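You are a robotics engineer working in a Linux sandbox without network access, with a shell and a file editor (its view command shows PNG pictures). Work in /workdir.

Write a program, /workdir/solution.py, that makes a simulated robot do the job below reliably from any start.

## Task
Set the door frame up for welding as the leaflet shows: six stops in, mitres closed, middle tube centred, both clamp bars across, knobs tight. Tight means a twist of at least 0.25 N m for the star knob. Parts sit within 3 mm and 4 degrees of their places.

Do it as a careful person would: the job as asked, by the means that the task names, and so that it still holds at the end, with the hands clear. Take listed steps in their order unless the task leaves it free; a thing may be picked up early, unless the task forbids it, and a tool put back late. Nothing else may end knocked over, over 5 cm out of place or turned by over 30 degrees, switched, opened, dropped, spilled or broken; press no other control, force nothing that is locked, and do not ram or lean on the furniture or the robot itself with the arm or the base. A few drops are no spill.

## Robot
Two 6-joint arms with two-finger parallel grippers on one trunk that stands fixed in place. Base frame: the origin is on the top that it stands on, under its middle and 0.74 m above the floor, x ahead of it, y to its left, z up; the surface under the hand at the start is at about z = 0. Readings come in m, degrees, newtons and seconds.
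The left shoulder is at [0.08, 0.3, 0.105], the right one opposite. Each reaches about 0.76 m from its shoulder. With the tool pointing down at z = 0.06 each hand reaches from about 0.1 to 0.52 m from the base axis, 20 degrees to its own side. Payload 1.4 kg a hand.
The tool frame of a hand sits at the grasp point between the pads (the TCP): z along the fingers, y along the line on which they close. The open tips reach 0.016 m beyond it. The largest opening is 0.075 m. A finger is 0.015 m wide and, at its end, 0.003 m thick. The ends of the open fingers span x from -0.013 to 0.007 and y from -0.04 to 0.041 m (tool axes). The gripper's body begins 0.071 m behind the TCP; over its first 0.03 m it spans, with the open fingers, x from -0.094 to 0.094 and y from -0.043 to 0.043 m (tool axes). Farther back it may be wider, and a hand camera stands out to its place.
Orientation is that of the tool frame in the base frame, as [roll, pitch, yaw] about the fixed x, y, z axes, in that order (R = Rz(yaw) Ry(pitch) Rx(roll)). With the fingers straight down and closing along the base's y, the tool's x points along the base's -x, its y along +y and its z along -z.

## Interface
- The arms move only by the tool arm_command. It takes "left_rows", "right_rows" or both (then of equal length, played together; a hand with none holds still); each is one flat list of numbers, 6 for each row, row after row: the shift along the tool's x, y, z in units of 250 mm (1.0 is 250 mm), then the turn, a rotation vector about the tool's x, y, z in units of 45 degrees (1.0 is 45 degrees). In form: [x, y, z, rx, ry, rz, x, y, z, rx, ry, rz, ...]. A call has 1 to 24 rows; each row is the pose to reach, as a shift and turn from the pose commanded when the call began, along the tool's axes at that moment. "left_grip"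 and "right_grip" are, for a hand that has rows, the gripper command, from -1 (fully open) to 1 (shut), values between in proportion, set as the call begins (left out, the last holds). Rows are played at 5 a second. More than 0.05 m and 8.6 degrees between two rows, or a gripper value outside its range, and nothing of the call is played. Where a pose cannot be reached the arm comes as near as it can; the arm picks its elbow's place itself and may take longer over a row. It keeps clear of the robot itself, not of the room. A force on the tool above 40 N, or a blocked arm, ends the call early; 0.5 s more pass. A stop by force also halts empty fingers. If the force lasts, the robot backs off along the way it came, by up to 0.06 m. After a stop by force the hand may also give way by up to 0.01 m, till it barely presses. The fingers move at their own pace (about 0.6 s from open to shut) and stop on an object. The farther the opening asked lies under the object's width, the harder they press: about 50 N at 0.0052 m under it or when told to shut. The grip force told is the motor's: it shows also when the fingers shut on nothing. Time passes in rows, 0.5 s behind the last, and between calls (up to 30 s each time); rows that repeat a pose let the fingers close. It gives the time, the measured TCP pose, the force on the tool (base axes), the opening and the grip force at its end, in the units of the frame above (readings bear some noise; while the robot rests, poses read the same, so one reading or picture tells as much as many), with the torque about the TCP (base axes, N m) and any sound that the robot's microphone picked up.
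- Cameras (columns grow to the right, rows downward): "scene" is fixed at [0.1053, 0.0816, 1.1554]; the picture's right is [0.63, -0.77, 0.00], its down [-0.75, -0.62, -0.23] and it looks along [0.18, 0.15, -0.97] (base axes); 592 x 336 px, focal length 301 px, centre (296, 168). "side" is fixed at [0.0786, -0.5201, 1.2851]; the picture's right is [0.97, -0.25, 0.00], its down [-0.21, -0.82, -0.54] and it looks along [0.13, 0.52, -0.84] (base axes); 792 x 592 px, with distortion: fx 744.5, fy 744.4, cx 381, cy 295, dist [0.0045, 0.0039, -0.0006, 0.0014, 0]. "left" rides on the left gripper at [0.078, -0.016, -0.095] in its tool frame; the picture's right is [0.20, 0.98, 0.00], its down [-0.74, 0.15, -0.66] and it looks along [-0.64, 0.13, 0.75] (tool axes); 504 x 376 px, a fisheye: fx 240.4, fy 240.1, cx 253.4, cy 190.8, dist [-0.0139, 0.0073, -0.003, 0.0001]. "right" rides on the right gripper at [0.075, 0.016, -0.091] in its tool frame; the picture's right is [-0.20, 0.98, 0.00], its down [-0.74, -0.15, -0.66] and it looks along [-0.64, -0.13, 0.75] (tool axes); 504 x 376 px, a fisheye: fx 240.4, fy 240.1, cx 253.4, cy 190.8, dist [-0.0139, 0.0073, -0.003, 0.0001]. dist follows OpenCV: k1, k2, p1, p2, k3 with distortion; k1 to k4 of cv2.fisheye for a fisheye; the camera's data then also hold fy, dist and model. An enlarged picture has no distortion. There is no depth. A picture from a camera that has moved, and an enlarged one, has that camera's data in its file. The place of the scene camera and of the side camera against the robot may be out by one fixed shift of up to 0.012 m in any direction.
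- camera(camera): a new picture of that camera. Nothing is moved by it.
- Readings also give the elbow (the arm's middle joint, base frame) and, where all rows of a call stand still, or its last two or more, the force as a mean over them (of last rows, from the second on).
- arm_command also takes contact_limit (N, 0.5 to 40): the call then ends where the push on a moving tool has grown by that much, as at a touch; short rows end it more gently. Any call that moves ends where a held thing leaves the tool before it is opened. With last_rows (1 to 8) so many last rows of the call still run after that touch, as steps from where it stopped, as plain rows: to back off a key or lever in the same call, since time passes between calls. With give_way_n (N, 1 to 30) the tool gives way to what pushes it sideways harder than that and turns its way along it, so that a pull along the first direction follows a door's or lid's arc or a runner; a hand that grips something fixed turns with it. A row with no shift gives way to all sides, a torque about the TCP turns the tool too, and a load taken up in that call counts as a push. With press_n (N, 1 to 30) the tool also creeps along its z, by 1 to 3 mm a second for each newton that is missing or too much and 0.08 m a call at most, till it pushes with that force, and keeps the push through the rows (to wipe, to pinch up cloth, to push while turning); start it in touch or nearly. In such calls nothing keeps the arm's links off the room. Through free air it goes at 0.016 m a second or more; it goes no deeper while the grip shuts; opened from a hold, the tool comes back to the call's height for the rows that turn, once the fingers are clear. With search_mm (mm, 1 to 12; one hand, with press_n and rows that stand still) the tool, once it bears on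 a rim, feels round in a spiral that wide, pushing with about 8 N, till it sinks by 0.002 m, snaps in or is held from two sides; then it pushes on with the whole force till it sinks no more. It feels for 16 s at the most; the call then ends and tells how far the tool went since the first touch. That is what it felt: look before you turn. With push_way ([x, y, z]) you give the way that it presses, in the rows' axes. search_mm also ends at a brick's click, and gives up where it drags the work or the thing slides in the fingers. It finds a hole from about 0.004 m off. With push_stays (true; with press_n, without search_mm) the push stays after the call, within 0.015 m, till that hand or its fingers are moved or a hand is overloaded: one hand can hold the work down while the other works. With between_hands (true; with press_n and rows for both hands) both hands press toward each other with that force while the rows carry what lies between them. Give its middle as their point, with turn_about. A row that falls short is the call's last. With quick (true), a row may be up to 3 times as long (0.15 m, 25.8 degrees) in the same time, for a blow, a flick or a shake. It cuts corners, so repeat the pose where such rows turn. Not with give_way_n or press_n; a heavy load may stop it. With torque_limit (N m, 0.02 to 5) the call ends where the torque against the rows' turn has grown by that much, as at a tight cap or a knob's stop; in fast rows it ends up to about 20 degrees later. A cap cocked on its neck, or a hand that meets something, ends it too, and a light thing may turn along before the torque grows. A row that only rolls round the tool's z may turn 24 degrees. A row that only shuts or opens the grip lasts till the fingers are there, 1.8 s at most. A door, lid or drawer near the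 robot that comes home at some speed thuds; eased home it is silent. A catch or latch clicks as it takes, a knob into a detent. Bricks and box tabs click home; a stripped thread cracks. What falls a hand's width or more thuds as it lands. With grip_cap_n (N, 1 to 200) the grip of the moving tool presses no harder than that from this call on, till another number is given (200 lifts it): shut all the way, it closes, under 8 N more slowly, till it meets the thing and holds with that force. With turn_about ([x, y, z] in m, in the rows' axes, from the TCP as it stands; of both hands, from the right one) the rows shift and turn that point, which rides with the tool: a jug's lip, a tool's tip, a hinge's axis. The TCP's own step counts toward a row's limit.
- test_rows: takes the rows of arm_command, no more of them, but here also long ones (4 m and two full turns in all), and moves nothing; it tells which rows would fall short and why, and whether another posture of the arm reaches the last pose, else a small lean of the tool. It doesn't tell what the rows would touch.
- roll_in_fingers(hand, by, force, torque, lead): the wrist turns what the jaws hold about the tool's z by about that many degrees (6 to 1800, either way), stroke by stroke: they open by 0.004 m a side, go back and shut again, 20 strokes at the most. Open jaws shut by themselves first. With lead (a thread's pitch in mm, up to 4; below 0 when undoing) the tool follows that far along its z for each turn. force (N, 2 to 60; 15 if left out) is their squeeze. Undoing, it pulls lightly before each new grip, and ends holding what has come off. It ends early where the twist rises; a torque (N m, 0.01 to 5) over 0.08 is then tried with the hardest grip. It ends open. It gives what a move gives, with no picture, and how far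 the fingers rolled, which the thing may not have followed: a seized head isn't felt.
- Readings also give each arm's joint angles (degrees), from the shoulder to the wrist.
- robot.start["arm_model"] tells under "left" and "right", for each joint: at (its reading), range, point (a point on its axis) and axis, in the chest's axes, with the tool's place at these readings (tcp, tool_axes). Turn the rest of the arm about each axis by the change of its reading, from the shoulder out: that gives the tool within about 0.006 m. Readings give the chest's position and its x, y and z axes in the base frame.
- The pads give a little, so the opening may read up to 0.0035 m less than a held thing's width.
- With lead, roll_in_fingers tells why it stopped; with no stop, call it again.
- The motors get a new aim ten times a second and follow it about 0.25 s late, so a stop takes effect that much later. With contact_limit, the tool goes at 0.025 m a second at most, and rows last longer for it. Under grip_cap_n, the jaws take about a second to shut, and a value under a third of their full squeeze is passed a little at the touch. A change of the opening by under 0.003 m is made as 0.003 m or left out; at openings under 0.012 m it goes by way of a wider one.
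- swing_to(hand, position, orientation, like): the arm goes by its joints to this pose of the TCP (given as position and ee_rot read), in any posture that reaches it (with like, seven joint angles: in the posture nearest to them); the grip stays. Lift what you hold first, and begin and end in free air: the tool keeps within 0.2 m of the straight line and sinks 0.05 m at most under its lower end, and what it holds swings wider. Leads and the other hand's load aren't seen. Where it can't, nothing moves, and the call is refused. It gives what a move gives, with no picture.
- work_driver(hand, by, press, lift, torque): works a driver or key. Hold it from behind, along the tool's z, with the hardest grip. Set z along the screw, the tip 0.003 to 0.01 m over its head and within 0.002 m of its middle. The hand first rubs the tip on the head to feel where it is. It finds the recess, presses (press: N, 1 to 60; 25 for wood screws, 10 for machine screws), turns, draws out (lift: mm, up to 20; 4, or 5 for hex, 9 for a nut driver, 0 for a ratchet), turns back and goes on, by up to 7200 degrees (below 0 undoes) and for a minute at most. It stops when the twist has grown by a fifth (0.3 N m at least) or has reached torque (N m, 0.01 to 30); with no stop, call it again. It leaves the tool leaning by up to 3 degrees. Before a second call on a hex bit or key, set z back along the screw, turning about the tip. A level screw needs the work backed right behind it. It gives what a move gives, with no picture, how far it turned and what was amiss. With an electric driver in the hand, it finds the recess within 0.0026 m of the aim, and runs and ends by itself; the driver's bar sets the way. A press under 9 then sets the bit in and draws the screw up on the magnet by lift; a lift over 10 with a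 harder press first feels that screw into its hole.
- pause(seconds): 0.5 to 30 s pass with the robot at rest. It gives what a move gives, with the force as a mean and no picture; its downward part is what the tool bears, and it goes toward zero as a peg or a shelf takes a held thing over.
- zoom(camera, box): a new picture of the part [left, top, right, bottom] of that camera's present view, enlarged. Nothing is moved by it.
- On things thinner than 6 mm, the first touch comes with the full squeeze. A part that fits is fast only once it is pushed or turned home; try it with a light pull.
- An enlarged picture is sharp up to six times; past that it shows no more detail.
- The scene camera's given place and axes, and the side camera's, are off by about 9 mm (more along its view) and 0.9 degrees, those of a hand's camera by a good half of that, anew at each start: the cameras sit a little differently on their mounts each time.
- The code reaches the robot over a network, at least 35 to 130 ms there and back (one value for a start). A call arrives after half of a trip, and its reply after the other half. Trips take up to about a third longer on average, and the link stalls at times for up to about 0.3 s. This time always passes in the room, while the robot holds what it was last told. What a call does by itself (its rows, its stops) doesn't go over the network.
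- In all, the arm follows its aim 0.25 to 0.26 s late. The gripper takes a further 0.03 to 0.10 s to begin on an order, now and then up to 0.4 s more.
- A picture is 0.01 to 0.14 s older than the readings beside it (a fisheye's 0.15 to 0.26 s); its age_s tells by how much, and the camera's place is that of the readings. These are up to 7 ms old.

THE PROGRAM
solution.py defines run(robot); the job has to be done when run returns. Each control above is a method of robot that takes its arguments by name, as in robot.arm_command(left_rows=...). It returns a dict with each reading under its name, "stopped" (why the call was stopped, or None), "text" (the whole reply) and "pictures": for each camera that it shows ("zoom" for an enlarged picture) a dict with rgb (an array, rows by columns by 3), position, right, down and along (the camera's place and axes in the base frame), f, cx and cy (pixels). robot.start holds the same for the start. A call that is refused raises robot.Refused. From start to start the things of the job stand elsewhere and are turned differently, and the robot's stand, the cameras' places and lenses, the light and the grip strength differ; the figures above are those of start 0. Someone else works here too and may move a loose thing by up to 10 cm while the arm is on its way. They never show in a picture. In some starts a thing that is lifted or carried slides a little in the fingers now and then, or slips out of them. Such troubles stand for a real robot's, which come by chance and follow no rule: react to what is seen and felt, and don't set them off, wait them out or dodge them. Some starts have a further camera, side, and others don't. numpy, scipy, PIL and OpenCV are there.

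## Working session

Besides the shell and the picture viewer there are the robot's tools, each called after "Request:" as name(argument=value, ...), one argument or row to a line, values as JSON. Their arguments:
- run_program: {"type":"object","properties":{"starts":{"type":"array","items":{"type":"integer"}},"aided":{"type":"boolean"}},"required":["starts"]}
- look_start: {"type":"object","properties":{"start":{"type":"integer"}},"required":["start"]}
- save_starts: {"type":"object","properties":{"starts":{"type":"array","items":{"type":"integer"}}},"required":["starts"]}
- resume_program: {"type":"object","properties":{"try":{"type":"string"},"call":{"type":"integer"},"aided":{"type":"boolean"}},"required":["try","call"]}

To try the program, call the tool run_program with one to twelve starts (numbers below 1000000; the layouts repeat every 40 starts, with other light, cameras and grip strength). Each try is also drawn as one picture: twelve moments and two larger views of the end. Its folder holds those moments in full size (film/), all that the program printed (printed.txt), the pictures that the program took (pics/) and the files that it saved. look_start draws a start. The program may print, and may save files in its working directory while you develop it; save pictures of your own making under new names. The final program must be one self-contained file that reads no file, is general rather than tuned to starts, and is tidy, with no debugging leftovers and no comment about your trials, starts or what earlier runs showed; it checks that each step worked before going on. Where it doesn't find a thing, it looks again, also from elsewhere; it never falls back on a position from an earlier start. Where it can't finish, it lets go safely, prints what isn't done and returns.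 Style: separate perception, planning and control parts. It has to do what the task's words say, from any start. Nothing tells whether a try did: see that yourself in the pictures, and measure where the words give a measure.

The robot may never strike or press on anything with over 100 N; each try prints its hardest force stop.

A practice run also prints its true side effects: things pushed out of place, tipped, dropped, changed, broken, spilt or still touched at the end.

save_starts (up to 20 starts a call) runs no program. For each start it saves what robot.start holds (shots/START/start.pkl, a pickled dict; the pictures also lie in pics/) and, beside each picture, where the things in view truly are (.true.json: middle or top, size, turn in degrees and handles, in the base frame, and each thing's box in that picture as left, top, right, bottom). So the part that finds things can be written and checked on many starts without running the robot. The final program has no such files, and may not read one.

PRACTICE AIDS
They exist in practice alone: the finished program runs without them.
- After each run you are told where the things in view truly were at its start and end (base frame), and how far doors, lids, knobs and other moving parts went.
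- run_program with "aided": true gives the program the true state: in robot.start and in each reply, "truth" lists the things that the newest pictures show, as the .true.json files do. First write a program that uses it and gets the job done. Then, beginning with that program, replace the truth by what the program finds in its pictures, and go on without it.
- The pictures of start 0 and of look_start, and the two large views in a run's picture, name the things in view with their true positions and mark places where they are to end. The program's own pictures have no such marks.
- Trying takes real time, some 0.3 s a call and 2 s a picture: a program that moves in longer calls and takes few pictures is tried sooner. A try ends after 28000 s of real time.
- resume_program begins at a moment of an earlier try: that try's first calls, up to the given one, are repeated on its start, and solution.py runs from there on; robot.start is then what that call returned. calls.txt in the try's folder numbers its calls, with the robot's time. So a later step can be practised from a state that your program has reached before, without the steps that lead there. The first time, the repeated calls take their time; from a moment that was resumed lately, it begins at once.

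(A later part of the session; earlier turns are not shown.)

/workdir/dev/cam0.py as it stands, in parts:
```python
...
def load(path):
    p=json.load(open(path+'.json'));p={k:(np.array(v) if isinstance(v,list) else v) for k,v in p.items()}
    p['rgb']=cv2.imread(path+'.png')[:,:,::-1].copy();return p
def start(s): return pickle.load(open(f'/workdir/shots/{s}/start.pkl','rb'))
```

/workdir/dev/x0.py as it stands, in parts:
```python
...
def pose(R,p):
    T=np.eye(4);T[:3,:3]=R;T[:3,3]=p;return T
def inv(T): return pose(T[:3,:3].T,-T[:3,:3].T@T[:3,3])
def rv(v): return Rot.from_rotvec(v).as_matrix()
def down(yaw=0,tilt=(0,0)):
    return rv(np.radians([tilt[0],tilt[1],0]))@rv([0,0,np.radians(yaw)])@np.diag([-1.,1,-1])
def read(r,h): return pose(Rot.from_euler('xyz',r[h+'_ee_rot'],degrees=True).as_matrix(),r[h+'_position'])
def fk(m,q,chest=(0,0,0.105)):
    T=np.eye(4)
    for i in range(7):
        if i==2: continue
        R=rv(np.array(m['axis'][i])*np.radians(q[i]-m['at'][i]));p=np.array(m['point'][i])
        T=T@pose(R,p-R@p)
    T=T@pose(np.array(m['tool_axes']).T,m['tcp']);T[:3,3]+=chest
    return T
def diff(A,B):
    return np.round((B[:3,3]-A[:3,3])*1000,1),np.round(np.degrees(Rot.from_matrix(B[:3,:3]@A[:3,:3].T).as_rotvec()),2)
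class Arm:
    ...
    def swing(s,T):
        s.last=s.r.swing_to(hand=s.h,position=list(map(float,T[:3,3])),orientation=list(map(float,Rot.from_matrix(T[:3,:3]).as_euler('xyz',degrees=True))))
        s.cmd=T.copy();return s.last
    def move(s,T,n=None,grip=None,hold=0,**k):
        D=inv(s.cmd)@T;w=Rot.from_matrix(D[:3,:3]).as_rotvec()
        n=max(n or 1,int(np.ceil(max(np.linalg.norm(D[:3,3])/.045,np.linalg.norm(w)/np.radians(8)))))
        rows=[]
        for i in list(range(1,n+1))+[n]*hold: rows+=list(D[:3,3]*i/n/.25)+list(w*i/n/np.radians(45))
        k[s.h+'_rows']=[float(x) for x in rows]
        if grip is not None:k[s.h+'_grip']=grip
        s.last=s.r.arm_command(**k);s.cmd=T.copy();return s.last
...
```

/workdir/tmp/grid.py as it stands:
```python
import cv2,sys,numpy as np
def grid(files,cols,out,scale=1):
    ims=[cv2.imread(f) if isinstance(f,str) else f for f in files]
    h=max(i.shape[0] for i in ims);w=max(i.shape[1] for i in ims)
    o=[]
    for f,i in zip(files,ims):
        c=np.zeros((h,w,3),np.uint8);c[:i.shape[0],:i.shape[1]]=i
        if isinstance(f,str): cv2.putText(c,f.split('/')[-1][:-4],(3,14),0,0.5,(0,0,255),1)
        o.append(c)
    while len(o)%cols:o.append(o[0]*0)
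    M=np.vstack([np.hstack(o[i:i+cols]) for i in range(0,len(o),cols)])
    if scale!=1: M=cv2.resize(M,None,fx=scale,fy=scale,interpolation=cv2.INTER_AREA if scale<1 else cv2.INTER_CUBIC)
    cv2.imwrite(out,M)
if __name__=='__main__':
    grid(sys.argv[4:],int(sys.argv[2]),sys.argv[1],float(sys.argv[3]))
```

```bash
cd /workdir; d=$(ls -d runs/* | tail -1); cat $d/printed.txt | sed 's/array//g'; ls $d/pics | wc -l
```

```text
time: 1.6
left_position: [0.3578, 0.1979, 0.1246]
left_ee_rot: [-179.4, 0.2, 177.7]
left_force: [4.1, -1.0, 1.4]
left_ft_torque: [-0.02, -0.03, -0.01]
left_width: 0.075
left_gripper_force: 0.0
left_joint angles: [16.6, 18.5, 0.0, 83.1, 78.0, 89.4, 14.3]
left_elbow: [0.1591, 0.2698, 0.355]
right_position: [0.3999, -0.2938, 0.1224]
right_ee_rot: [179.1, -0.3, 179.3]
right_force: [-0.3, 0.3, 0.3]
right_ft_torque: [0.0, -0.03, 0.01]
right_width: 0.075
right_gripper_force: 0.1
right_joint angles: [0.5, 25.5, 0.0, 73.9, 80.9, 89.1, 1.1]
right_elbow: [0.1941, -0.2992, 0.3429]
chest position: [0.0001, -0.0001, 0.1049]
chest axes: [[1.0, -0.0001, 0.0], [0.0001, 1.0, 0.0], [0.0, 0.0, 1.0]] dict_keys([]) 0.4675459861755371
(([ 7.8, -2.1, -5.4]), ([-0.6 , -0.19, -2.3 ])) (([-0.3, -0. ,  0.2]), ([0.08, 0.03, 0.  ]))
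time: 2.4
left_position: [0.3569, 0.1962, 0.1242]
left_ee_rot: [-179.4, 0.0, 179.4]
left_force: [3.1, -0.7, 0.3]
left_mean force: [3.59, -1.03, 0.71]
left_ft_torque: [0.01, -0.06, 0.0]
left_width: 0.075
left_gripper_force: 0.1
left_joint angles: [16.7, 18.5, 0.0, 83.2, 78.1, 89.4, 16.1]
left_elbow: [0.1591, 0.2698, 0.355]
right_position: [0.3999, -0.2936, 0.1224]
right_ee_rot: [179.1, -0.3, 179.3]
right_force: [-0.4, -0.5, 0.2]
right_mean force: [-0.1, -0.03, -0.04]
right_ft_torque: [0.02, -0.02, 0.01]
right_width: 0.075
right_gripper_force: 0.0
right_joint angles: [0.5, 25.5, 0.0, 73.9, 80.9, 89.1, 1.2]
right_elbow: [0.1941, -0.2992, 0.3429]
left joints allow a turn about the tool's z of: [140.0, -100.0]
chest position: [0.0001, -0.0001, 0.1049]
chest axes: [[1.0, 0.0, 0.0], [0.0, 1.0, 0.0], [0.0, 0.0, 1.0]] dict_keys([]) 0.20876526832580566
(0, 0, 0) (([ 6.9, -3.7, -5.8]), ([-0.6,  0. , -0.6])) [-0.2  0.   0.1] [16.7 18.5  0.  83.2 78.1 89.4 16.1] [3.8, -0.3, 1.0] 3.2 0.19
(0.03, 0, 0) (([30.4, -4.6,  1. ]), ([-1.1 , -1.7 ,  0.18])) [-0.1  0.5  0.1] [15.8 22.3  0.  76.2 79.6 89.4 15.9] [-3.2, 1.5, -2.5] 3.9 0.21
(0, 0, 0) (([ 0.1,  1.2, -6.3]), ([ 0.1,  2.3, -0.1])) [ 0.3 -0.1  0.4] [16.2 18.9  0.  83.3 80.1 89.4 16.1] [3.8, -0.1, 0.9] 4.7 0.21
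(-0.03, 0, 0) (([-31.7,   2.6,  -2. ]), ([ 0.01,  2.1 , -0.3 ])) [0.2 0.1 0.2] [17.6 11.8  0.  91.3 79.  89.4 17.3] [2.4, 0.7, 2.4] 5.5 0.23
(0, 0, 0) (([-2.8, -3.1,  0.3]), ([-0.7, -0.4,  0.2])) [ 0.1  0.1 -0.1] [17.  15.9  0.  85.1 78.4 89.4 17.2] [-2.9, 0.6, -1.8] 6.2 0.34
(0, 0.03, 0) (([ 4.6, 25.7,  0. ]), ([-0.6 , -0.41,  1.2 ])) [0.1 0.1 0. ] [12.  15.9  0.  85.2 78.4 89.5 13.2] [1.9, -0.7, 0.5] 7.0 0.22
(0, 0, 0) (([-1.8,  2.3, -0.6]), ([-0.6, -0.2, -0.9])) [ 0.2  0.5 -0.1] [16.3 16.   0.  85.2 78.4 89.4 15.3] [-2.3, 0.6, -1.6] 7.8 0.21
(0, -0.03, 0) (([  0.3, -28.2,   0.6]), ([-1.01, -0.89, -1.01])) [-0.1 -0.   0.3] [20.8 18.   0.  82.3 78.5 89.4 19.8] [-3.5, 0.9, -1.8] 8.6 0.21
(0, 0, 0) (([ 5.5, -4.7, -0.7]), ([-0.7 , -0.41,  1.2 ])) [-0.5  0.1 -0.3] [16.7 17.8  0.  82.8 78.7 89.4 17.9] [2.9, -0.4, 1.0] 9.3 0.23
(0, 0, 0.03) (([ 5.7, -3.9, 25.7]), ([-0.89, -1.1 ,  0.59])) [ 0.   0.3 -0.2] [16.7 17.8  0.  76.7 84.2 89.4 17.3] [-0.9, -0.3, -1.5] 10.1 0.22
(0, 0, 0) (([-5.7, -0.6,  1.2]), ([0.09, 2.3 , 0.5 ])) [-0.1  0.2 -0.2] [16.7 17.8  0.  82.9 81.5 89.4 17.2] [2.9, 0.2, 0.9] 10.9 0.21
(0, 0, -0.03) (([ -6.9,  -0.3, -28.8]), ([0.19, 2.5 , 0.5 ])) [-0.3  0.2 -0. ] [16.7 17.8  0.  89.8 74.8 89.4 17.2] [2.7, -0.8, 1.1] 11.6 0.29
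(0, 0, 0) (([  4.1,  -3.5, -10.1]), ([-0.6, -0. ,  0.5])) [-0.2  0.2  0.1] [16.7 17.8  0.  85.1 76.9 89.4 17.2] [0.1, -0.9, -1.4] 12.4 0.19
(0.001, 0, 0) (([-0.1, -2.5, -9.2]), ([-0.3,  1. ,  0.5])) [-0.  -0.1  0.2] [16.7 17.8  0.  85.1 78.  89.4 17.2] [-1.5, -0.3, -2.0] 13.2 0.18
(0.002, 0, 0) (([ 0.9, -2.3, -8.2]), ([-0.3,  0.8,  0.5])) [ 0.2  0.4 -0. ] [16.7 17.8  0.  84.8 78.1 89.4 17.2] [-2.0, -0.1, -1.4] 13.9 0.17
(0.003, 0, 0) (([ 2.2, -2.8, -6.8]), ([-0.4,  0.5,  0.5])) [-0.1  0.3 -0.1] [16.7 17.8  0.  84.4 78.1 89.4 17.2] [-1.6, 0.2, -2.2] 14.7 0.18
(0.004, 0, 0) (([ 4.4, -2.9, -3.9]), ([-0.6, -0. ,  0.5])) [-0.   0.   0.2] [16.6 17.8  0.  83.7 78.3 89.5 17.2] [-2.1, -1.1, -1.8] 15.5 0.18
(0.005, 0, 0) (([ 4.5, -2.9, -3.4]), ([-0.6, -0. ,  0.5])) [-0.3  0.  -0.1] [16.6 17.8  0.  83.5 78.4 89.5 17.1] [-3.7, 0.4, -0.9] 16.2 0.17
(0.006, 0, 0) (([ 4.8, -3.1, -2.9]), ([-0.6, -0.2,  0.4])) [-0.4 -0.1 -0. ] [16.6 17.8  0.  83.4 78.4 89.5 17. ] [-3.1, 0.9, -2.0] 17.0 0.28
(0.007, 0, 0) (([ 5.8, -3.1, -2.1]), ([-0.7, -0.3,  0.4])) [-0.1  0.1 -0.4] [16.6 17.8  0.  83.1 78.5 89.5 17. ] [-3.5, 0.8, -2.3] 17.8 0.17
(0.008, 0, 0) (([ 6.3, -3. , -1.1]), ([-0.7, -0.5,  0.4])) [ 0.   0.3 -0.2] [16.6 17.8  0.  82.9 78.6 89.5 17. ] [-2.9, 0.7, -1.9] 18.6 0.18
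(0.008, 0.001, 0) (([ 6.3, -2.8, -1.1]), ([-0.7, -0.5,  0.3])) [ 0.   0.4 -0.2] [16.6 17.8  0.  82.9 78.6 89.5 16.9] [-3.0, 0.2, -2.3] 19.3 0.17
(0.008, 0.002, 0) (([ 6.4, -2.7, -1. ]), ([-0.7, -0.5,  0.3])) [-0.1 -0.1  0.4] [16.5 17.9  0.  82.9 78.6 89.5 16.8] [-3.7, -0.7, -2.2] 20.1 0.19
(0.008, 0.003, 0) (([ 6.9, -1.4, -0.8]), ([-0.7, -0.5,  0.3])) [0.1 0.  0.1] [16.3 17.8  0.  82.9 78.6 89.5 16.6] [-4.2, -0.1, -2.3] 20.9 0.19
(0.008, 0.004, 0) (([ 7.3, -0.7, -1. ]), ([-0.7, -0.5,  0.3])) [-0.3 -0.3 -0.5] [16.1 17.8  0.  82.8 78.6 89.5 16.4] [-2.2, 0.2, -1.8] 21.6 0.18
(0.008, 0.005, 0) (([ 7.5, -0.2, -1. ]), ([-0.7, -0.5,  0.3])) [-0.1  0.1  0. ] [16.1 17.9  0.  82.8 78.6 89.5 16.3] [-3.0, 0.1, -2.1] 22.4 0.24
(0.008, 0.006, 0) (([ 7.4,  0.4, -0.8]), ([-0.7, -0.5,  0.3])) [-0.4  0.2  0.2] [16.  17.9  0.  82.8 78.6 89.5 16.3] [-3.1, 0.4, -1.1] 23.2 0.18
(0.008, 0.007, 0) (([ 8.1,  1.8, -0.5]), ([-0.7, -0.6,  0.3])) [-0.2 -0.2  0. ] [15.7 17.8  0.  82.8 78.6 89.5 16. ] [-1.6, 0.5, -0.7] 23.9 0.19
(0.008, 0.008, 0) (([ 8.4,  3. , -0.7]), ([-0.7, -0.6,  0.3])) [-0.2 -0.1 -0.2] [15.5 17.8  0.  82.8 78.6 89.5 15.9] [-2.1, -0.3, -0.5] 24.7 0.19
(0.008, 0.009000000000000001, 0) (([ 8.4,  3.4, -0.6]), ([-0.7, -0.6,  0.3])) [-0.2  0.2 -0.1] [15.5 17.8  0.  82.8 78.6 89.5 15.8] [-0.9, -0.5, -1.4] 25.5 0.18
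(0.008, 0.01, 0) (([ 8.9,  4.6, -0.5]), ([-0.7, -0.6,  0.3])) [ 0.4  0.1 -0. ] [15.3 17.8  0.  82.8 78.7 89.5 15.6] [-1.6, -0.8, -1.2] 26.2 0.18
(0.008, 0.011, 0) (([ 9.1,  5.1, -0.5]), ([-0.7, -0.6,  0.3])) [ 0.4 -0.  -0. ] [15.2 17.8  0.  82.8 78.7 89.5 15.5] [-0.8, 0.6, 0.4] 27.0 0.18
(0.008, 0.012, 0) (([ 9.5,  6.2, -0.4]), ([-0.7, -0.6,  0.3])) [ 0.5 -0.1  0.1] [15.  17.8  0.  82.8 78.7 89.5 15.3] [-1.5, -0.1, -1.3] 27.8 0.28
(0.008, 0.013000000000000001, 0) (([ 9.6,  6.6, -0.4]), ([-0.7, -0.6,  0.3])) [ 0.  -0.2 -0.3] [14.9 17.8  0.  82.7 78.7 89.5 15.2] [-0.8, -1.0, -1.3] 28.6 0.21
(([ 9.4,  7. , -0.4]), ([-0.7, -0.6,  0.3])) time: 31.1
left_position: [0.3594, 0.207, 0.1296]
left_ee_rot: [-179.3, 0.6, -179.7]
left_force: [-0.7, -0.8, 0.7]
left_mean force: [-0.46, -0.41, -0.49]
left_ft_torque: [-0.04, -0.03, 0.03]
left_width: 0.075
left_gripper_force: 0.0
left_joint angles: [14.8, 17.8, 0.0, 82.7, 78.7, 89.5, 15.1]
left_elbow: [0.1571, 0.274, 0.3561]
right_position: [0.3999, -0.2937, 0.1224]
right_ee_rot: [179.1, -0.3, 179.3]
right_force: [-0.1, 0.1, 0.0]
right_mean force: [0.0, -0.09, -0.05]
right_ft_torque: [0.03, -0.01, 0.01]
right_width: 0.075
right_gripper_force: 0.1
right_joint angles: [0.5, 25.5, 0.0, 73.9, 80.9, 89.1, 1.2]
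right_elbow: [0.1941, -0.2992, 0.3429]
chest position: [0.0001, -0.0001, 0.1049]
chest axes: [[1.0, 0.0, 0.0], [0.0, 1.0, 0.0], [0.0, 0.0, 1.0]]
left hand would fall short: row 1 (row 1: joint 4 at its end (1 is at the shoulder); short by 0.178 m and 0.0 degrees; no clear posture reaches the last pose from here)
dict_keys(['stopped', 'text', 'taken', 'pictures']) taken 0.7019336223602295
dict_keys(['stopped', 'text', '2.21 times; it has an f, cx and cy of its own', 'pictures']) 2.21 times; it has an f, cx and cy of its own 0.4201180934906006 {'position': ([0.2812, 0.1929, 0.2238]), 'right': ([-0.2069,  0.9783, -0.0145]), 'down': ([0.7308, 0.1644, 0.6625]), 'along': ([ 0.6505,  0.1264, -0.7489]), 'f': 530.7, 'cx': 255.9, 'cy': 320.4, 'age_s': 0.195, 'rgb': (504, 504, 3)}
dict_keys(['stopped', 'text', '0.49 times; it has an f, cx and cy of its own', 'pictures']) 0.49 times; it has an f, cx and cy of its own 0.4304666519165039 {'position': ([0.2812, 0.1929, 0.2238]), 'right': ([-0.2069,  0.9782, -0.0145]), 'down': ([0.7308, 0.1644, 0.6625]), 'along': ([ 0.6505,  0.1264, -0.7489]), 'f': 117.5, 'cx': 251.8, 'cy': 251.8, 'age_s': 0.198, 'rgb': (504, 504, 3)}
dict_keys(['stopped', 'text', '1.97 times; it has an f, cx and cy of its own', 'pictures']) 1.97 times; it has an f, cx and cy of its own 0.37350916862487793 {'position': ([0.2812, 0.1929, 0.2238]), 'right': ([-0.2069,  0.9782, -0.0145]), 'down': ([0.7308, 0.1644, 0.6625]), 'along': ([ 0.6505,  0.1264, -0.7489]), 'f': 474.2, 'cx': 731.1, 'cy': 669.7, 'age_s': 0.178, 'rgb': (504, 504, 3)}
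16
```

```bash
cd /workdir; d=$(ls -d runs/* | tail -1); python3 tmp/grid.py tmp/a.png 2 1.3 $(ls $d/pics/0*png | tail -4)
```

```text
(no output)
```

View /workdir/tmp/a.png

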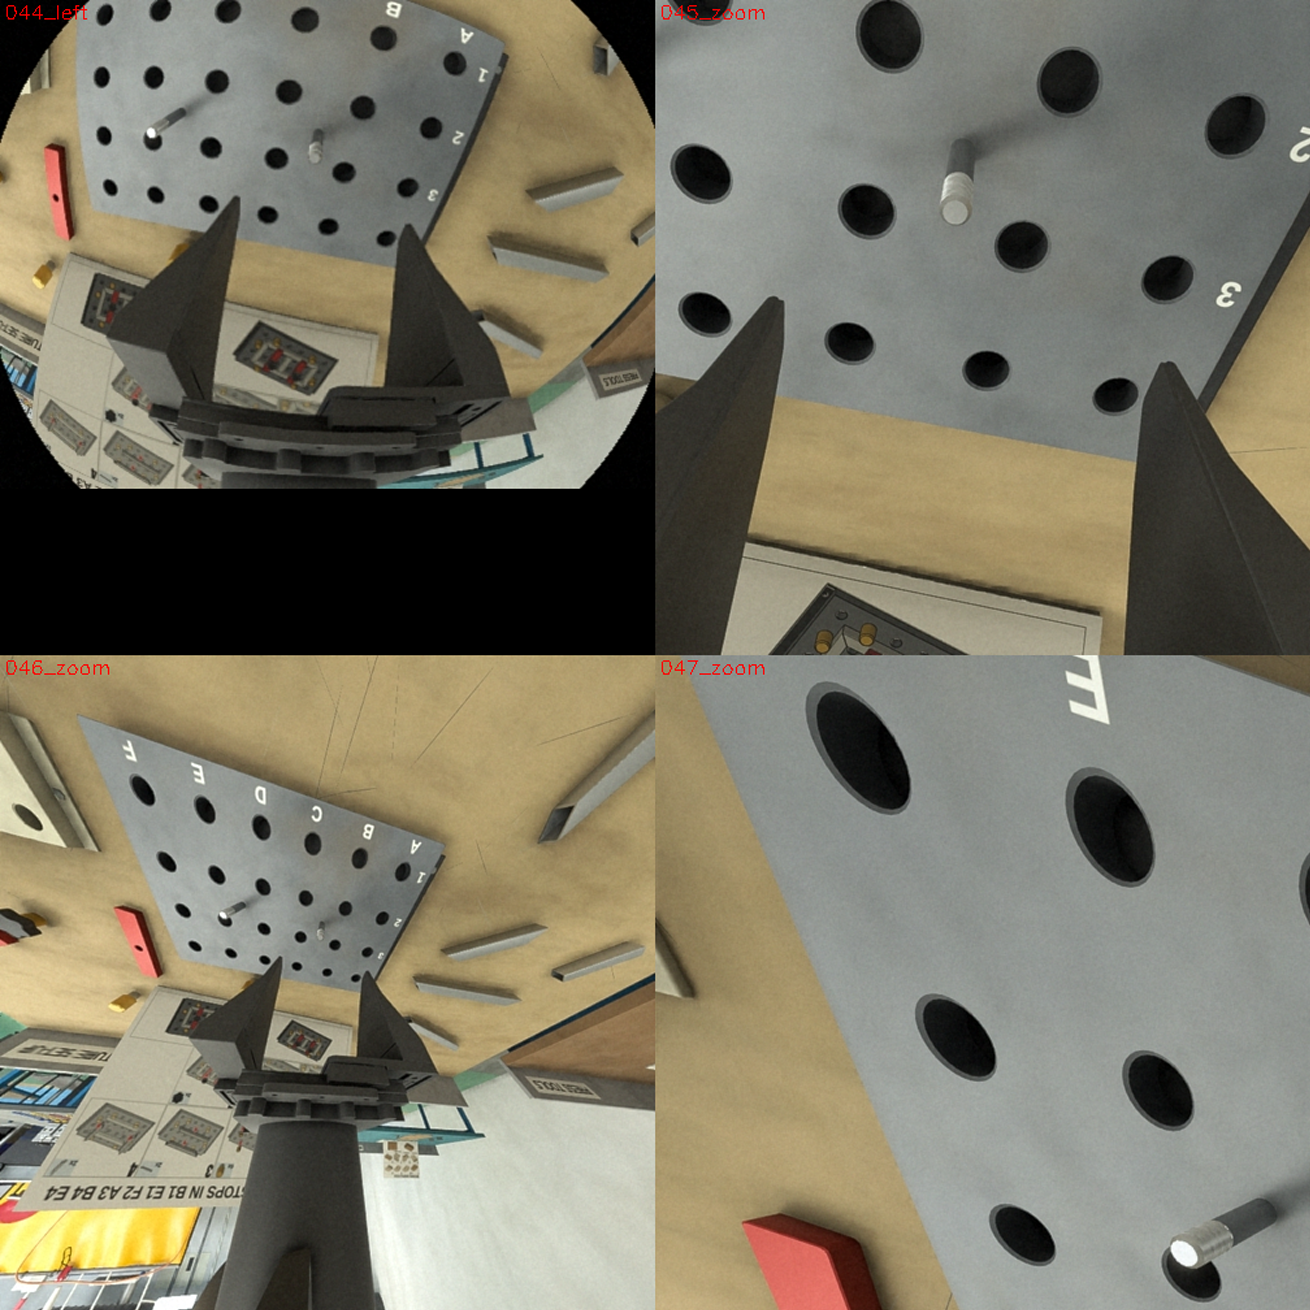

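```bash
cd /workdir; cat > dev/x1.py <<'E'
L1,L2,BEND,L3=0.264,0.25224,np.radians(13.761),0.0741
TOOL=np.array([0.0445,0,0.166])
def rx(a): return rv([a,0,0])
def ry(a): return rv([0,a,0])
def rz(a): return rv([0,0,a])
def fk6(h,q):
    s=-1 if h=='left' else 1
    q=np.radians(q);a1=q[1];a2=q[1]+q[2]-BEND;a3=q[1]+q[2]+q[3]
    r=0.02+L1*np.sin(a1)+L2*np.sin(a2)+L3*np.sin(a3);z=0.105+L1*np.cos(a1)+L2*np.cos(a2)+L3*np.cos(a3)
    R=rz(s*q[0])@ry(a3)@rx(s*(q[4]-np.pi/2))@rz(s*q[5])
    return pose(R,np.array([0.06+r*np.cos(s*q[0]),-0.3*s+r*np.sin(s*q[0]),z])+R@TOOL)
LO=np.array([-148,-88,2,-88,2,-118.]);HI=np.array([173,118,175,88,178,118.])
def ik6(h,T):
    s=-1 if h=='left' else 1
    W=T[:3,3]-T[:3,:3]@TOOL-[0.06,-0.3*s,0.105]
    ph=np.arctan2(W[1],W[0]);M=rz(-ph)@T[:3,:3]
    a=-np.arcsin(M[1,2]);a3=np.arctan2(M[0,2],M[2,2])%(2*np.pi);b=np.arctan2(M[1,0],M[1,1])
    r=np.hypot(W[0],W[1])-0.02-L3*np.sin(a3);z=W[2]-L3*np.cos(a3)
    c=(r*r+z*z-L1*L1-L2*L2)/(2*L1*L2)
    if abs(c)>1: return None
    e=np.arccos(c);a1=np.arctan2(r,z)-np.arctan2(L2*np.sin(e),L1+L2*c)
    return np.degrees([s*ph,a1,e+BEND,a3-a1-e-BEND,s*a+np.pi/2,s*b])
def ok(q,m=3): return q is not None and (q>LO+m).all() and (q<HI-m).all()
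def q6(r,h): return np.delete(np.array(r[h+'_joint angles']),2)
E
cat > tmp/t.py <<'E'
exec(open('dev/x0.py').read());exec(open('dev/x1.py').read())
for s in [0,3,5,9,28,30]:
    d=pickle.load(open(f'shots/{s}/start.pkl','rb'))
    for h in('left','right'):
        m=d['arm_model'][h];q=np.delete(m['at'],2)
        T=fk(m,m['at']);print(s,h,diff(T,fk6(h,q)),np.round(ik6(h,T)-q,2),diff(T,read(d,h)))
        p=d['pictures'][h];C=inv(read(d,h))@pose(np.stack([p['right'],p['down'],p['along']],1),p['position']);print(np.round(C[:3,3],4),np.round(C[:3,:3].T,3).tolist())
E
python3 tmp/t.py | sed 's/array//g'
cat > dev/e2.py <<'E'
def run(robot):
    rng=np.random.default_rng(1)
    A={h:Arm(robot,h) for h in('left','right')}
    xs=[t['centre'] for t in robot.start['truth'] if t['name']=='round stop']
    py=PY
    log=[]
    park={'left':pose(down(60),[.2,.55,.12]),'right':pose(down(-60),[.2,-.55,.12])}
    for h in A: A[h].swing(park[h])
    for h,a in A.items():
        s=1 if h=='left' else -1
        n=0;first=True
        while n<45:
            p=np.array([rng.uniform(.2,.46),np.clip(py+rng.uniform(-.2,.2)+s*.05,-.5,.5),rng.uniform(.11,.17)])
            az=np.degrees(np.arctan2(p[1]-.3*s,p[0]-.06))
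            T=pose(down(az+rng.uniform(-100,100),rng.uniform(-22,22,2)),p)
            q=ik6(h,T)
            if not ok(q) or abs(p[1]-.3*s)>.45: continue
            c=T[:3,3]+T[:3,:3]@[.075,0,-.095];al=T[:3,:3]@[-.64,0,.75];v=np.array([.35,py,.02])-c
            if v@al/np.linalg.norm(v)<.78: continue
            try: a.swing(T)
            except robot.Refused as e: print(e);continue
            n+=1
            for k in range(2):
                U=T.copy()
                if k: U=pose(rv(rng.normal(0,.03,3))@T[:3,:3],p+rng.normal(0,.008,3))
                if not ok(ik6(h,U),1): continue
                r=a.move(U,n=2,hold=2)
                pic=robot.camera(camera=h)['pictures'][h]
                log.append(dict(h=h,cmd=U,T=a.T,q=q6(r,h),qc=ik6(h,U),pic=pic,f=r[h+'_force']))
        a.swing(park[h])
    z=[robot.camera(camera=c)['pictures'][c] for c in ['scene','side']]
    pickle.dump((log,z),open('cal.pkl','wb'))
E
(cat dev/x0.py dev/x1.py; echo PY=0.0; cat dev/e2.py) > solution.py
```

```text
0 left (([-0.5, -0. ,  0.2]), ([ 0.  , -0.01, -0.  ])) [-0.    0.11 -0.13  0.02 -0.   -0.  ] (([ 0.1, -0.1,  0.1]), ([-0.01,  0.04,  0.01]))
[ 0.0776 -0.017  -0.0947] [[0.203, 0.979, 0.001], [-0.738, 0.154, -0.658], [-0.644, 0.132, 0.753]]
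0 right (([-0.5, -0.1,  0.1]), ([ 0.01,  0.  , -0.01])) [ 0.01  0.13 -0.16  0.03  0.01  0.  ] (([-0.1,  0. ,  0. ]), ([ 0.  , -0.01,  0.03]))
[ 0.0749  0.016  -0.0914] [[-0.204, 0.979, 0.001], [-0.738, -0.153, -0.657], [-0.643, -0.134, 0.754]]
3 left (([-0.5, -0. ,  0.2]), ([ 0., -0., -0.])) [-0.01  0.12 -0.13  0.02 -0.   -0.01] (([-0.3,  0. ,  0. ]), ([-0.03, -0.  ,  0.01]))
[ 0.0788 -0.0161 -0.0948] [[0.204, 0.979, -0.0], [-0.738, 0.153, -0.657], [-0.644, 0.134, 0.754]]
3 right (([-0.5, -0. ,  0.2]), ([ 0.,  0., -0.])) [ 0.08  0.06 -0.02 -0.05 -0.    0.08] (([-0.1,  0. ,  0. ]), ([-0.03, -0.04,  0.04]))
[ 0.0774  0.0163 -0.0951] [[-0.203, 0.979, -0.001], [-0.739, -0.153, -0.656], [-0.643, -0.132, 0.754]]
5 left (([-0.5, -0. ,  0.2]), ([ 0.  , -0.01, -0.  ])) [ 0.07  0.06 -0.04 -0.02  0.01  0.07] (([ 0.2, -0.1,  0.2]), ([0.03, 0.04, 0.01]))
[ 0.0788 -0.0154 -0.0947] [[0.202, 0.979, 0.001], [-0.74, 0.153, -0.656], [-0.642, 0.132, 0.755]]
5 right (([-0.5,  0.1,  0.1]), ([-0.  , -0.  ,  0.01])) [-0.01  0.12 -0.15  0.03 -0.   -0.01] (([-0.1, -0.1,  0. ]), ([ 0.03, -0.02,  0.03]))
[ 0.0775  0.0162 -0.0949] [[-0.204, 0.979, 0.001], [-0.74, -0.153, -0.655], [-0.641, -0.135, 0.755]]
9 left (([-0.5,  0. ,  0.1]), ([-0., -0.,  0.])) [ 0.    0.13 -0.15  0.03  0.    0.  ] (([ 0. , -0.1,  0. ]), ([0.01, 0.02, 0.03]))
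[ 0.0787 -0.0157 -0.0949] [[0.203, 0.979, 0.001], [-0.738, 0.154, -0.657], [-0.644, 0.133, 0.754]]
9 right (([-0.5,  0. ,  0.1]), ([0.01, 0.  , 0.  ])) [ 0.08  0.06 -0.04 -0.03  0.    0.08] (([0., 0., 0.]), ([0.03, 0.01, 0.  ]))
[ 0.0775  0.0163 -0.0949] [[-0.203, 0.979, 0.001], [-0.738, -0.152, -0.657], [-0.644, -0.134, 0.754]]
28 left (([-0.5, -0. ,  0.1]), ([0.  , 0.01, 0.01])) [-0.    0.12 -0.14  0.02 -0.   -0.01] (([ 0.1, -0.1,  0.1]), ([0.01, 0.04, 0.02]))
[ 0.0788 -0.0156 -0.0948] [[0.203, 0.979, -0.001], [-0.737, 0.153, -0.658], [-0.644, 0.134, 0.753]]
28 right (([-0.5, -0. ,  0.2]), ([-0.01, -0.01, -0.  ])) [ 0.07  0.06 -0.03 -0.02  0.    0.07] (([0. , 0.1, 0.2]), ([-0.02,  0.02,  0.04]))
[ 0.0775  0.016  -0.0947] [[-0.203, 0.979, -0.002], [-0.738, -0.154, -0.657], [-0.644, -0.132, 0.754]]
30 left (([-0.5, -0. ,  0.2]), ([-0., -0., -0.])) [ 0.07  0.06 -0.04 -0.02  0.    0.07] (([0. , 0.1, 0. ]), ([0.01, 0.05, 0.04]))
[ 0.0779 -0.0174 -0.0948] [[0.202, 0.979, -0.0], [-0.738, 0.152, -0.658], [-0.644, 0.133, 0.753]]
30 right (([-0.5,  0. ,  0.2]), ([-0.,  0., -0.])) [-0.    0.13 -0.13  0.   -0.   -0.01] (([-0.2,  0. ,  0.2]), ([-0.04,  0.03,  0.04]))
[ 0.0776  0.0164 -0.0947] [[-0.203, 0.979, -0.002], [-0.738, -0.154, -0.657], [-0.644, -0.132, 0.754]]
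```

Request:
run_program(
  starts=[1,2],
  aided=true,
)

```text
start 1: the program ran to its end; ended at 382 s after 456 calls; force stops 0; side effects: none; picture: runs/007_start1/film.png
truly, at the start (base frame, m): round stop middle [0.183, -0.385, 0.021], turned 55.0 degrees; round stop middle [0.177, -0.251, 0.021], turned 174.0 degrees; round stop middle [0.19, -0.206, 0.021], turned -176.0 degrees; round stop middle [0.316, -0.148, 0.012], turned 1.0 degrees; round stop middle [0.182, 0.116, 0.021], turned -107.0 degrees; round stop middle [0.376, -0.376, 0.021], turned 94.0 degrees; long frame tube middle [0.467, 0.415, 0.01], turned 74.0 degrees; long frame tube middle [0.392, 0.377, 0.01], turned -88.0 degrees; short frame tube middle [0.33, 0.32, 0.01], turned -90.0 degrees; short frame tube middle [0.156, 0.213, 0.01], turned 56.0 degrees; middle tube middle [0.227, 0.479, 0.01], turned -97.0 degrees; clamp bar middle [0.454, -0.161, 0.006], turned 116.0 degrees; clamp bar middle [0.43, -0.257, 0.006], turned -107.0 degrees; star knob middle [0.518, -0.343, 0.015], turned -55.0 degrees; star knob middle [0.446, -0.348, 0.015], turned -135.0 degrees; door frame leaflet middle [0.67, 0.0, 0.133], turned -90.0 degrees
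truly, at the end (base frame, m): round stop middle [0.183, -0.385, 0.021], turned 55.0 degrees; round stop middle [0.177, -0.251, 0.021], turned 174.0 degrees; round stop middle [0.19, -0.206, 0.021], turned -176.0 degrees; round stop middle [0.316, -0.148, 0.012], turned 1.0 degrees; round stop middle [0.182, 0.116, 0.021], turned -107.0 degrees; round stop middle [0.376, -0.376, 0.021], turned 94.0 degrees; long frame tube middle [0.467, 0.415, 0.01], turned 74.0 degrees; long frame tube middle [0.392, 0.377, 0.01], turned -88.0 degrees; short frame tube middle [0.33, 0.32, 0.01], turned -90.0 degrees; short frame tube middle [0.156, 0.213, 0.01], turned 56.0 degrees; middle tube middle [0.227, 0.479, 0.01], turned -97.0 degrees; clamp bar middle [0.454, -0.161, 0.006], turned 116.0 degrees; clamp bar middle [0.43, -0.257, 0.006], turned -107.0 degrees; star knob middle [0.518, -0.343, 0.015], turned -55.0 degrees; star knob middle [0.446, -0.348, 0.015], turned -135.0 degrees

start 2: the program ran to its end; ended at 395 s after 456 calls; force stops 0; side effects: none; picture: runs/007_start2/film.png
truly, at the start (base frame, m): round stop middle [0.218, -0.355, 0.021], turned 75.0 degrees; round stop middle [0.206, -0.288, 0.021], turned -35.0 degrees; round stop middle [0.088, -0.116, 0.021], turned -110.0 degrees; round stop middle [0.188, 0.065, 0.021], turned -74.0 degrees; round stop middle [0.154, 0.007, 0.021], turned 120.0 degrees; round stop middle [0.293, -0.423, 0.021], turned -80.0 degrees; long frame tube middle [0.45, 0.332, 0.01], turned 102.0 degrees; long frame tube middle [0.379, 0.3, 0.01], turned -89.0 degrees; short frame tube middle [0.258, 0.228, 0.01], turned -150.0 degrees; short frame tube middle [0.211, 0.502, 0.01], turned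 26.0 degrees; middle tube middle [0.178, 0.333, 0.01], turned -48.0 degrees; clamp bar middle [0.586, -0.292, 0.006], turned 44.0 degrees; clamp bar middle [0.456, -0.247, 0.006], turned 21.0 degrees; star knob middle [0.489, -0.456, 0.015], turned -61.0 degrees; star knob middle [0.464, -0.347, 0.015], turned 171.0 degrees; door frame leaflet middle [0.67, 0.034, 0.133], turned -87.0 degrees
truly, at the end (base frame, m): round stop middle [0.218, -0.355, 0.021], turned 75.0 degrees; round stop middle [0.206, -0.288, 0.021], turned -35.0 degrees; round stop middle [0.088, -0.116, 0.021], turned -110.0 degrees; round stop middle [0.188, 0.065, 0.021], turned -74.0 degrees; round stop middle [0.154, 0.007, 0.021], turned 120.0 degrees; round stop middle [0.293, -0.423, 0.021], turned -80.0 degrees; long frame tube middle [0.45, 0.332, 0.01], turned 102.0 degrees; long frame tube middle [0.379, 0.3, 0.01], turned -89.0 degrees; short frame tube middle [0.258, 0.228, 0.01], turned -150.0 degrees; short frame tube middle [0.211, 0.502, 0.01], turned 26.0 degrees; middle tube middle [0.178, 0.333, 0.01], turned -48.0 degrees; clamp bar middle [0.586, -0.292, 0.006], turned 44.0 degrees; clamp bar middle [0.456, -0.247, 0.006], turned 21.0 degrees; star knob middle [0.489, -0.456, 0.015], turned -61.0 degrees; star knob middle [0.464, -0.347, 0.015], turned 171.0 degrees
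```

```bash
cd /workdir; ls runs/007_start1 ; cat > tmp/t.py <<'E'
exec(open('dev/x0.py').read());exec(open('dev/x1.py').read())
acc=[]
for s in range(40):
    d=pickle.load(open(f'shots/{s}/start.pkl','rb'))
    for h in('left','right'):
        m=d['arm_model'][h];P=np.array(m['point']);A=np.array(m['axis']);q=np.radians(m['at']);R=np.array(m['tool_axes']).T
        u=P[3]-P[1];v=P[4]-P[3]
        # W6: closest point of axis 6 and 7
        t=np.linalg.lstsq(np.stack([A[5],-A[6]],1),P[6]-P[5],rcond=None)[0];W=P[5]+t[0]*A[5]
        rad=np.cross(A[1],[0,0,1])
        acc.append([np.linalg.norm(u),np.linalg.norm(v),np.degrees(q[1]+q[3]-np.arctan2(v@rad,v[2])),np.degrees(q[1]-np.arctan2(u@rad,u[2])),(W-P[4])@A[5]*(1 if h=='left' else -1),np.linalg.norm(W-P[4]),*(R.T@(np.array(m['tcp'])-W))])
print(np.round(np.mean(acc,0),5),np.round(np.std(acc,0),5))
for s in (1,2):
    log,z=pickle.load(open(f'runs/007_start{s}/cal.pkl','rb'))
    for h in('left','right'):
        E=np.array([l['qc']-l['q'] for l in log if l['h']==h]);print(h,np.round(np.percentile(E,[3,15,50,85,97],axis=0),2))
E
python3 tmp/t.py
```

```text
cal.pkl
calls.txt
film
film.png
pics
printed.txt
solution.py
[2.640300e-01 2.522400e-01 1.376171e+01 3.630000e-03 1.000000e-05
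 7.400000e-02 4.401000e-02 0.000000e+00 1.663000e-01] [3.000e-05 4.000e-05 1.002e-02 6.490e-03 4.000e-05 4.000e-05 4.000e-05
 4.000e-05 5.000e-05]
left [[-0.47 -1.78 -1.66 -1.63 -1.04 -0.85]
 [-0.36 -1.38 -1.41 -1.46 -0.84 -0.69]
 [ 0.03 -0.41  0.6  -0.43 -0.34 -0.08]
 [ 0.37  1.16  0.97  1.29  0.91  0.72]
 [ 0.46  1.37  1.14  1.5   1.01  0.85]]
right [[-0.47 -1.58 -1.52 -1.33 -1.1  -1.08]
 [-0.27 -1.23 -1.21 -1.15 -0.87 -0.98]
 [ 0.05 -0.47  0.48 -0.45  0.54 -0.33]
 [ 0.4   1.14  0.81  1.08  0.9   1.01]
 [ 0.48  1.51  0.97  1.28  1.03  1.12]]
left [[-0.57 -1.79 -1.78 -1.67 -1.34 -0.92]
 [-0.46 -1.41 -1.41 -1.47 -1.21 -0.7 ]
 [-0.02 -0.38  0.59 -0.29 -0.54 -0.02]
 [ 0.44  1.24  0.95  1.35  1.27  0.76]
 [ 0.6   1.43  1.18  1.64  1.41  0.91]]
right [[-0.61 -1.73 -1.57 -1.41 -1.2  -0.88]
 [-0.4  -1.33 -1.35 -1.28 -1.09 -0.65]
 [ 0.06 -0.36  0.54 -0.4   0.59 -0.37]
 [ 0.47  1.29  0.87  1.19  1.12  0.69]
 [ 0.62  1.57  1.02  1.37  1.27  0.89]]
```

```bash
cd /workdir; sed -i 's/0.264,0.25224,np.radians(13.761),0.0741/0.26403,0.25224,np.radians(13.762),0.074/; s/0.0445,0,0.166\]/0.044,0,0.1663]/' dev/x1.py
cat > dev/x2.py <<'E'
from scipy.optimize import least_squares
def nudge(x): return pose(rv(x[3:6]),x[:3])
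class View:
    def __init__(s,p,T=None):
        s.p=p;s.rgb=p['rgb'];s.fish=p.get('model')=='fisheye'
        U,_,V=np.linalg.svd(np.stack([p['right'],p['down'],p['along']],1))
        s.T=pose(U@V,p['position']) if T is None else T
        s.f=np.array([p['f'],p.get('fy',p['f'])]);s.c=np.array([p['cx'],p['cy']])-OFF[s.fish]
    def pix(s,P):
        if s.fish:
            r=np.hypot(P[...,0],P[...,1])+1e-12;t=np.arctan2(r,P[...,2]);k=s.p['dist']
            g=t*(1+k[0]*t**2+k[1]*t**4+k[2]*t**6+k[3]*t**8)/r
        else: g=1/np.maximum(P[...,2],1e-4)
        return s.c+s.f*P[...,:2]*g[...,None]
    def proj(s,X,T=None):
        T=s.T if T is None else T
        return s.pix((X-T[:3,3])@T[:3,:3])
    def ray(s,uv):
        a=(np.asarray(uv,float)-s.c)/s.f
        if s.fish:
            d=np.linalg.norm(a,axis=-1)+1e-12;t=d.copy();k=s.p['dist']
            for _ in range(4): t=d/(1+k[0]*t**2+k[1]*t**4+k[2]*t**6+k[3]*t**8)
            return np.concatenate([a*(np.sin(t)/d)[...,None],np.cos(t)[...,None]],-1)
        v=np.concatenate([a,np.ones(a.shape[:-1]+(1,))],-1);return v/np.linalg.norm(v,axis=-1,keepdims=True)
    def hit(s,uv,z,T=None):
        T=s.T if T is None else T
        d=s.ray(uv)@T[:3,:3].T
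        return T[:3,3]+d*((z-T[2,3])/np.minimum(d[...,2],-1e-3))[...,None]
OFF={True:0.5,False:0.5}
def sample(img,uv):
    uv=uv.astype(np.float32)
    return cv2.remap(img,uv[...,0],uv[...,1],cv2.INTER_LINEAR,borderMode=cv2.BORDER_REPLICATE)
HOLES=np.array([[(r-1.5)*.05,(2.5-c)*.05,0] for c in range(6) for r in range(4)])
def blobs(v,T):
    g=cv2.GaussianBlur(v.rgb.astype(np.float32).max(2),(0,0),.8)
    k=int(v.f[0]*.2)|1
    bg=cv2.morphologyEx(g,cv2.MORPH_CLOSE,np.ones((k,k),np.uint8))
    n,lab,st,cen=cv2.connectedComponentsWithStats((g<.4*bg).astype(np.uint8))
    out=[]
    for i in range(1,n):
        x,y,w,h,a=st[i]
        if a<12 or w>k or h>k or x==0 or y==0 or x+w>=g.shape[1] or y+h>=g.shape[0]: continue
        c=cv2.findContours((lab[y:y+h,x:x+w]==i).astype(np.uint8),cv2.RETR_EXTERNAL,cv2.CHAIN_APPROX_NONE)[0][0][:,0]+[x,y]
        P=v.hit(c,0,T);m=P.mean(0);r=np.linalg.norm(P-m,axis=1)
        if .0045<r.mean()<.011 and r.std()<.17*r.mean(): out.append(cen[i])
    return np.array(out)
def plate_pose(v,T):
    B=blobs(v,T)
    if len(B)<5: return None
    P=v.hit(B,0,T);best=None
    c=np.argsort(np.linalg.norm(P-T[:3,3],axis=1))[:4]
    for i in c:
        for j in np.where(np.linalg.norm(HOLES-P[i],axis=1)<.05)[0]:
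            U=pose(np.eye(3),HOLES[j]-P[i])@T
            for rad,tol in((.08,.016),(.13,.012),(.5,.008),(.5,.004)):
                Q=v.hit(B,0,U);D=np.linalg.norm(Q[:,None]-HOLES,axis=2);m=D.argmin(1);g=(D.min(1)<tol)&(np.linalg.norm(Q-HOLES[j],axis=1)<rad)
                if g.sum()<4:break
                x=least_squares(lambda x:np.r_[(v.proj(HOLES[m[g]],U@nudge(x))-B[g]).ravel(),x*[20,20,20,5,5,5]],np.zeros(6),method='lm').x;U=U@nudge(x)
            else:
                sc=g.sum()-np.linalg.norm(U[:3,3]-T[:3,3])*20
                if best is None or sc>best[0]:best=sc,U,m[g]
    if best is None: return None
    _,U,ids=best
    g=cv2.GaussianBlur(v.rgb.astype(np.float32).mean(2),(0,0),.6)
    an=np.arange(24)*np.pi/12;E=np.stack([np.cos(an),np.sin(an),0*an],1);rs=np.linspace(.005,.012,29)
    for it in range(2):
        X=HOLES[ids][:,None,None]+E[None,:,None]*rs[None,None,:,None]
        pr=sample(g,v.proj(X.reshape(-1,len(rs),3),U))
        lo=pr[:,:3].mean(1);hi=pr[:,-3:].mean(1);th=lo+.35*(hi-lo)
        k=np.clip((pr>th[:,None]).argmax(1),1,None);n=np.arange(len(k))
        rr=rs[k-1]+(rs[1]-rs[0])*np.clip((th-pr[n,k-1])/(pr[n,k]-pr[n,k-1]+1e-6),0,1)
        C=np.repeat(HOLES[ids],24,0);uv=v.proj(C+np.tile(E,(len(ids),1))*rr[:,None],U);gd=hi>2*lo+10
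        w=1/np.linalg.norm(C-U[:3,3],axis=1)*v.f[0]
        f=lambda x:((np.linalg.norm(v.hit(uv,0,U@nudge(x))-C,axis=1)-x[6])*w-x[7])[gd]
        s=least_squares(f,np.r_[np.zeros(6),.008,0],loss='soft_l1',f_scale=.3,x_scale=[.001]*3+[.005]*3+[.001,1]);U=U@nudge(s.x)
    return U,len(ids),np.median(abs(s.fun)),s.x[6:]
E
cat > tmp/t.py <<'E'
for f in '012':exec(open(f'dev/x{f}.py').read())
for s,py in ((1,0.03),(2,0.0)):
    log,z=pickle.load(open(f'runs/007_start{s}/cal.pkl','rb'))
    Pl=pose(np.eye(3),[.35,py,.02]);out=[]
    for i,l in enumerate(log):
        v=View(l['pic']);r=plate_pose(v,inv(Pl)@v.T)
        if r is None: print('none');continue
        l['U']=r[0];l['n']=r[1];l['V']=v.T;out.append({k:x for k,x in l.items() if k!='pic'})
        if i%12==0:print(l['h'],r[1],np.round(r[2],2),np.round(r[3],4),*diff(v.T,Pl@r[0]))
    pickle.dump(out,open(f'tmp/cal{s}.pkl','wb'))
E
time python3 tmp/t.py
```

```text
left 16 0.09 [ 0.0086 -0.9789] [ -2.9 -21.   -2.1] [ 2.48 -2.88 -2.65]
left 17 0.13 [ 0.0088 -1.221 ] [ -5.1 -23.4  -2. ] [ 2.54 -2.83 -2.59]
left 16 0.07 [ 0.0083 -0.7255] [ -1.  -21.1   0.4] [ 2.49 -2.98 -3.26]
left 19 0.07 [ 0.0087 -0.9611] [ -3.2 -26.5   5.2] [ 1.82 -3.46 -2.6 ]
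left 21 0.1 [ 0.0087 -0.997 ] [ -8.7 -25.1  -5.2] [ 0.87 -2.61 -2.92]
none
none
left 14 0.09 [ 0.0082 -0.7242] [ -9.2 -24.6 -10.5] [ 0.9  -3.33 -3.02]
left 20 0.08 [ 0.0093 -1.383 ] [ -6.4 -27.6   4. ] [ 2.58 -2.71 -2.61]
left 17 0.09 [ 0.009  -1.3629] [-5.  24.5 -3.8] [ 1.34 -3.61 -2.43]
right 13 0.14 [ 0.0081 -0.4938] [ -2.7 -17.2   0.1] [-0.87 -0.43 -1.72]
none
none
right 22 0.12 [ 0.0089 -1.3714] [ -2.  -17.9  -5.4] [ 0.2  -0.77 -1.15]
right 5 0.1 [ 0.0077 -0.2649] [ -0.  -17.9   0.5] [-1.19  0.42 -1.09]
none
none
none
none
none
none
none
none
none
none
none
none
right 15 0.11 [ 0.0085 -0.9579] [ -1.4 -17.   -4.4] [-0.2  -0.88 -1.25]
none
none
none
none
right 19 0.1 [ 0.0086 -1.0402] [  0.  -18.3  -5.1] [ 0.47 -2.33 -1.02]
none
none
right 20 0.1 [ 0.0087 -1.074 ] [ -1.9 -17.   -4.8] [-0.27 -0.9  -1.23]
none
none
none
none
none
none
left 16 0.09 [ 0.0085 -0.889 ] [-3.  -6.8 -1.8] [ 1.58 -2.33  1.09]
left 17 0.13 [ 0.009  -1.4378] [ -4.8 -10.1  -2. ] [ 0.94 -2.42  0.88]
left 10 0.08 [ 0.0081 -0.6148] [-4.2 -6.5  0.3] [ 1.61 -2.46  0.45]
left 17 0.09 [ 0.0086 -0.9513] [-9.8 -5.6  1.6] [ 0.09 -2.72  0.93]
none
left 20 0.09 [ 0.0087 -1.0081] [-0.5 -4.4 -3.3] [ 0.33 -2.24  0.76]
left 15 0.09 [ 0.0084 -0.9239] [-2.5 -8.2 -8.2] [ 0.53 -2.81  0.83]
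none
none
left 15 0.08 [ 0.0092 -1.2581] [-10.4 -10.4  -0.8] [ 0.32 -2.9   0.62]
left 20 0.1 [ 0.0088 -1.2298] [ -8.6 -10.   -4.9] [-0.2  -3.05  1.2 ]
right 19 0.13 [ 0.0087 -0.7932] [-8.9  4.7 -4.8] [-0.01 -0.6  -2.68]
none
none
right 21 0.15 [ 0.009  -1.2379] [-2.2  7.8 -2.4] [ 1.21  0.3  -1.76]
right 17 0.13 [ 0.0086 -0.7306] [-8.8  4.  -3.3] [-0.27 -0.11 -2.48]
none
none
right 18 0.13 [ 0.0087 -0.7401] [-10.6   0.3  -4.8] [ 0.04 -0.73 -2.35]
none
right 17 0.16 [ 0.0087 -1.0773] [-4.7  8.4 -6.1] [ 0.61 -0.33 -2.29]
none
none
right 21 0.11 [ 0.009  -1.2275] [ 4.5  5.4 -4.2] [ 1.67 -1.24 -2.34]
right 22 0.12 [ 0.0092 -1.401 ] [-5.8  8.3 -4.5] [ 0.47 -0.18 -2.09]
none
none
real	0m34.491s
user	0m34.301s
sys	0m0.424s
```

```bash
cd /workdir; cat > tmp/t.py <<'E'
for f in '012':exec(open(f'dev/x{f}.py').read())
from grid import grid
log,z=pickle.load(open(f'runs/007_start2/cal.pkl','rb'))
Pl=pose(np.eye(3),[.345,-.003,.02]);ims=[]
for i,l in enumerate(log):
    v=View(l['pic']);T=inv(Pl)@v.T;r=plate_pose(v,T)
    if r is None and i%3==0:
        im=v.rgb[:,:,::-1].copy()
        for b in blobs(v,T):cv2.circle(im,tuple(int(x) for x in b),3,(0,0,255),-1)
        for b in v.proj(HOLES,T):cv2.circle(im,tuple(int(x) for x in b),2,(0,255,0),-1)
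        ims.append(im)
        if len(ims)==6:break
grid(ims,3,'tmp/a.png')
E
python3 tmp/t.py
```

```text
(no output)
```

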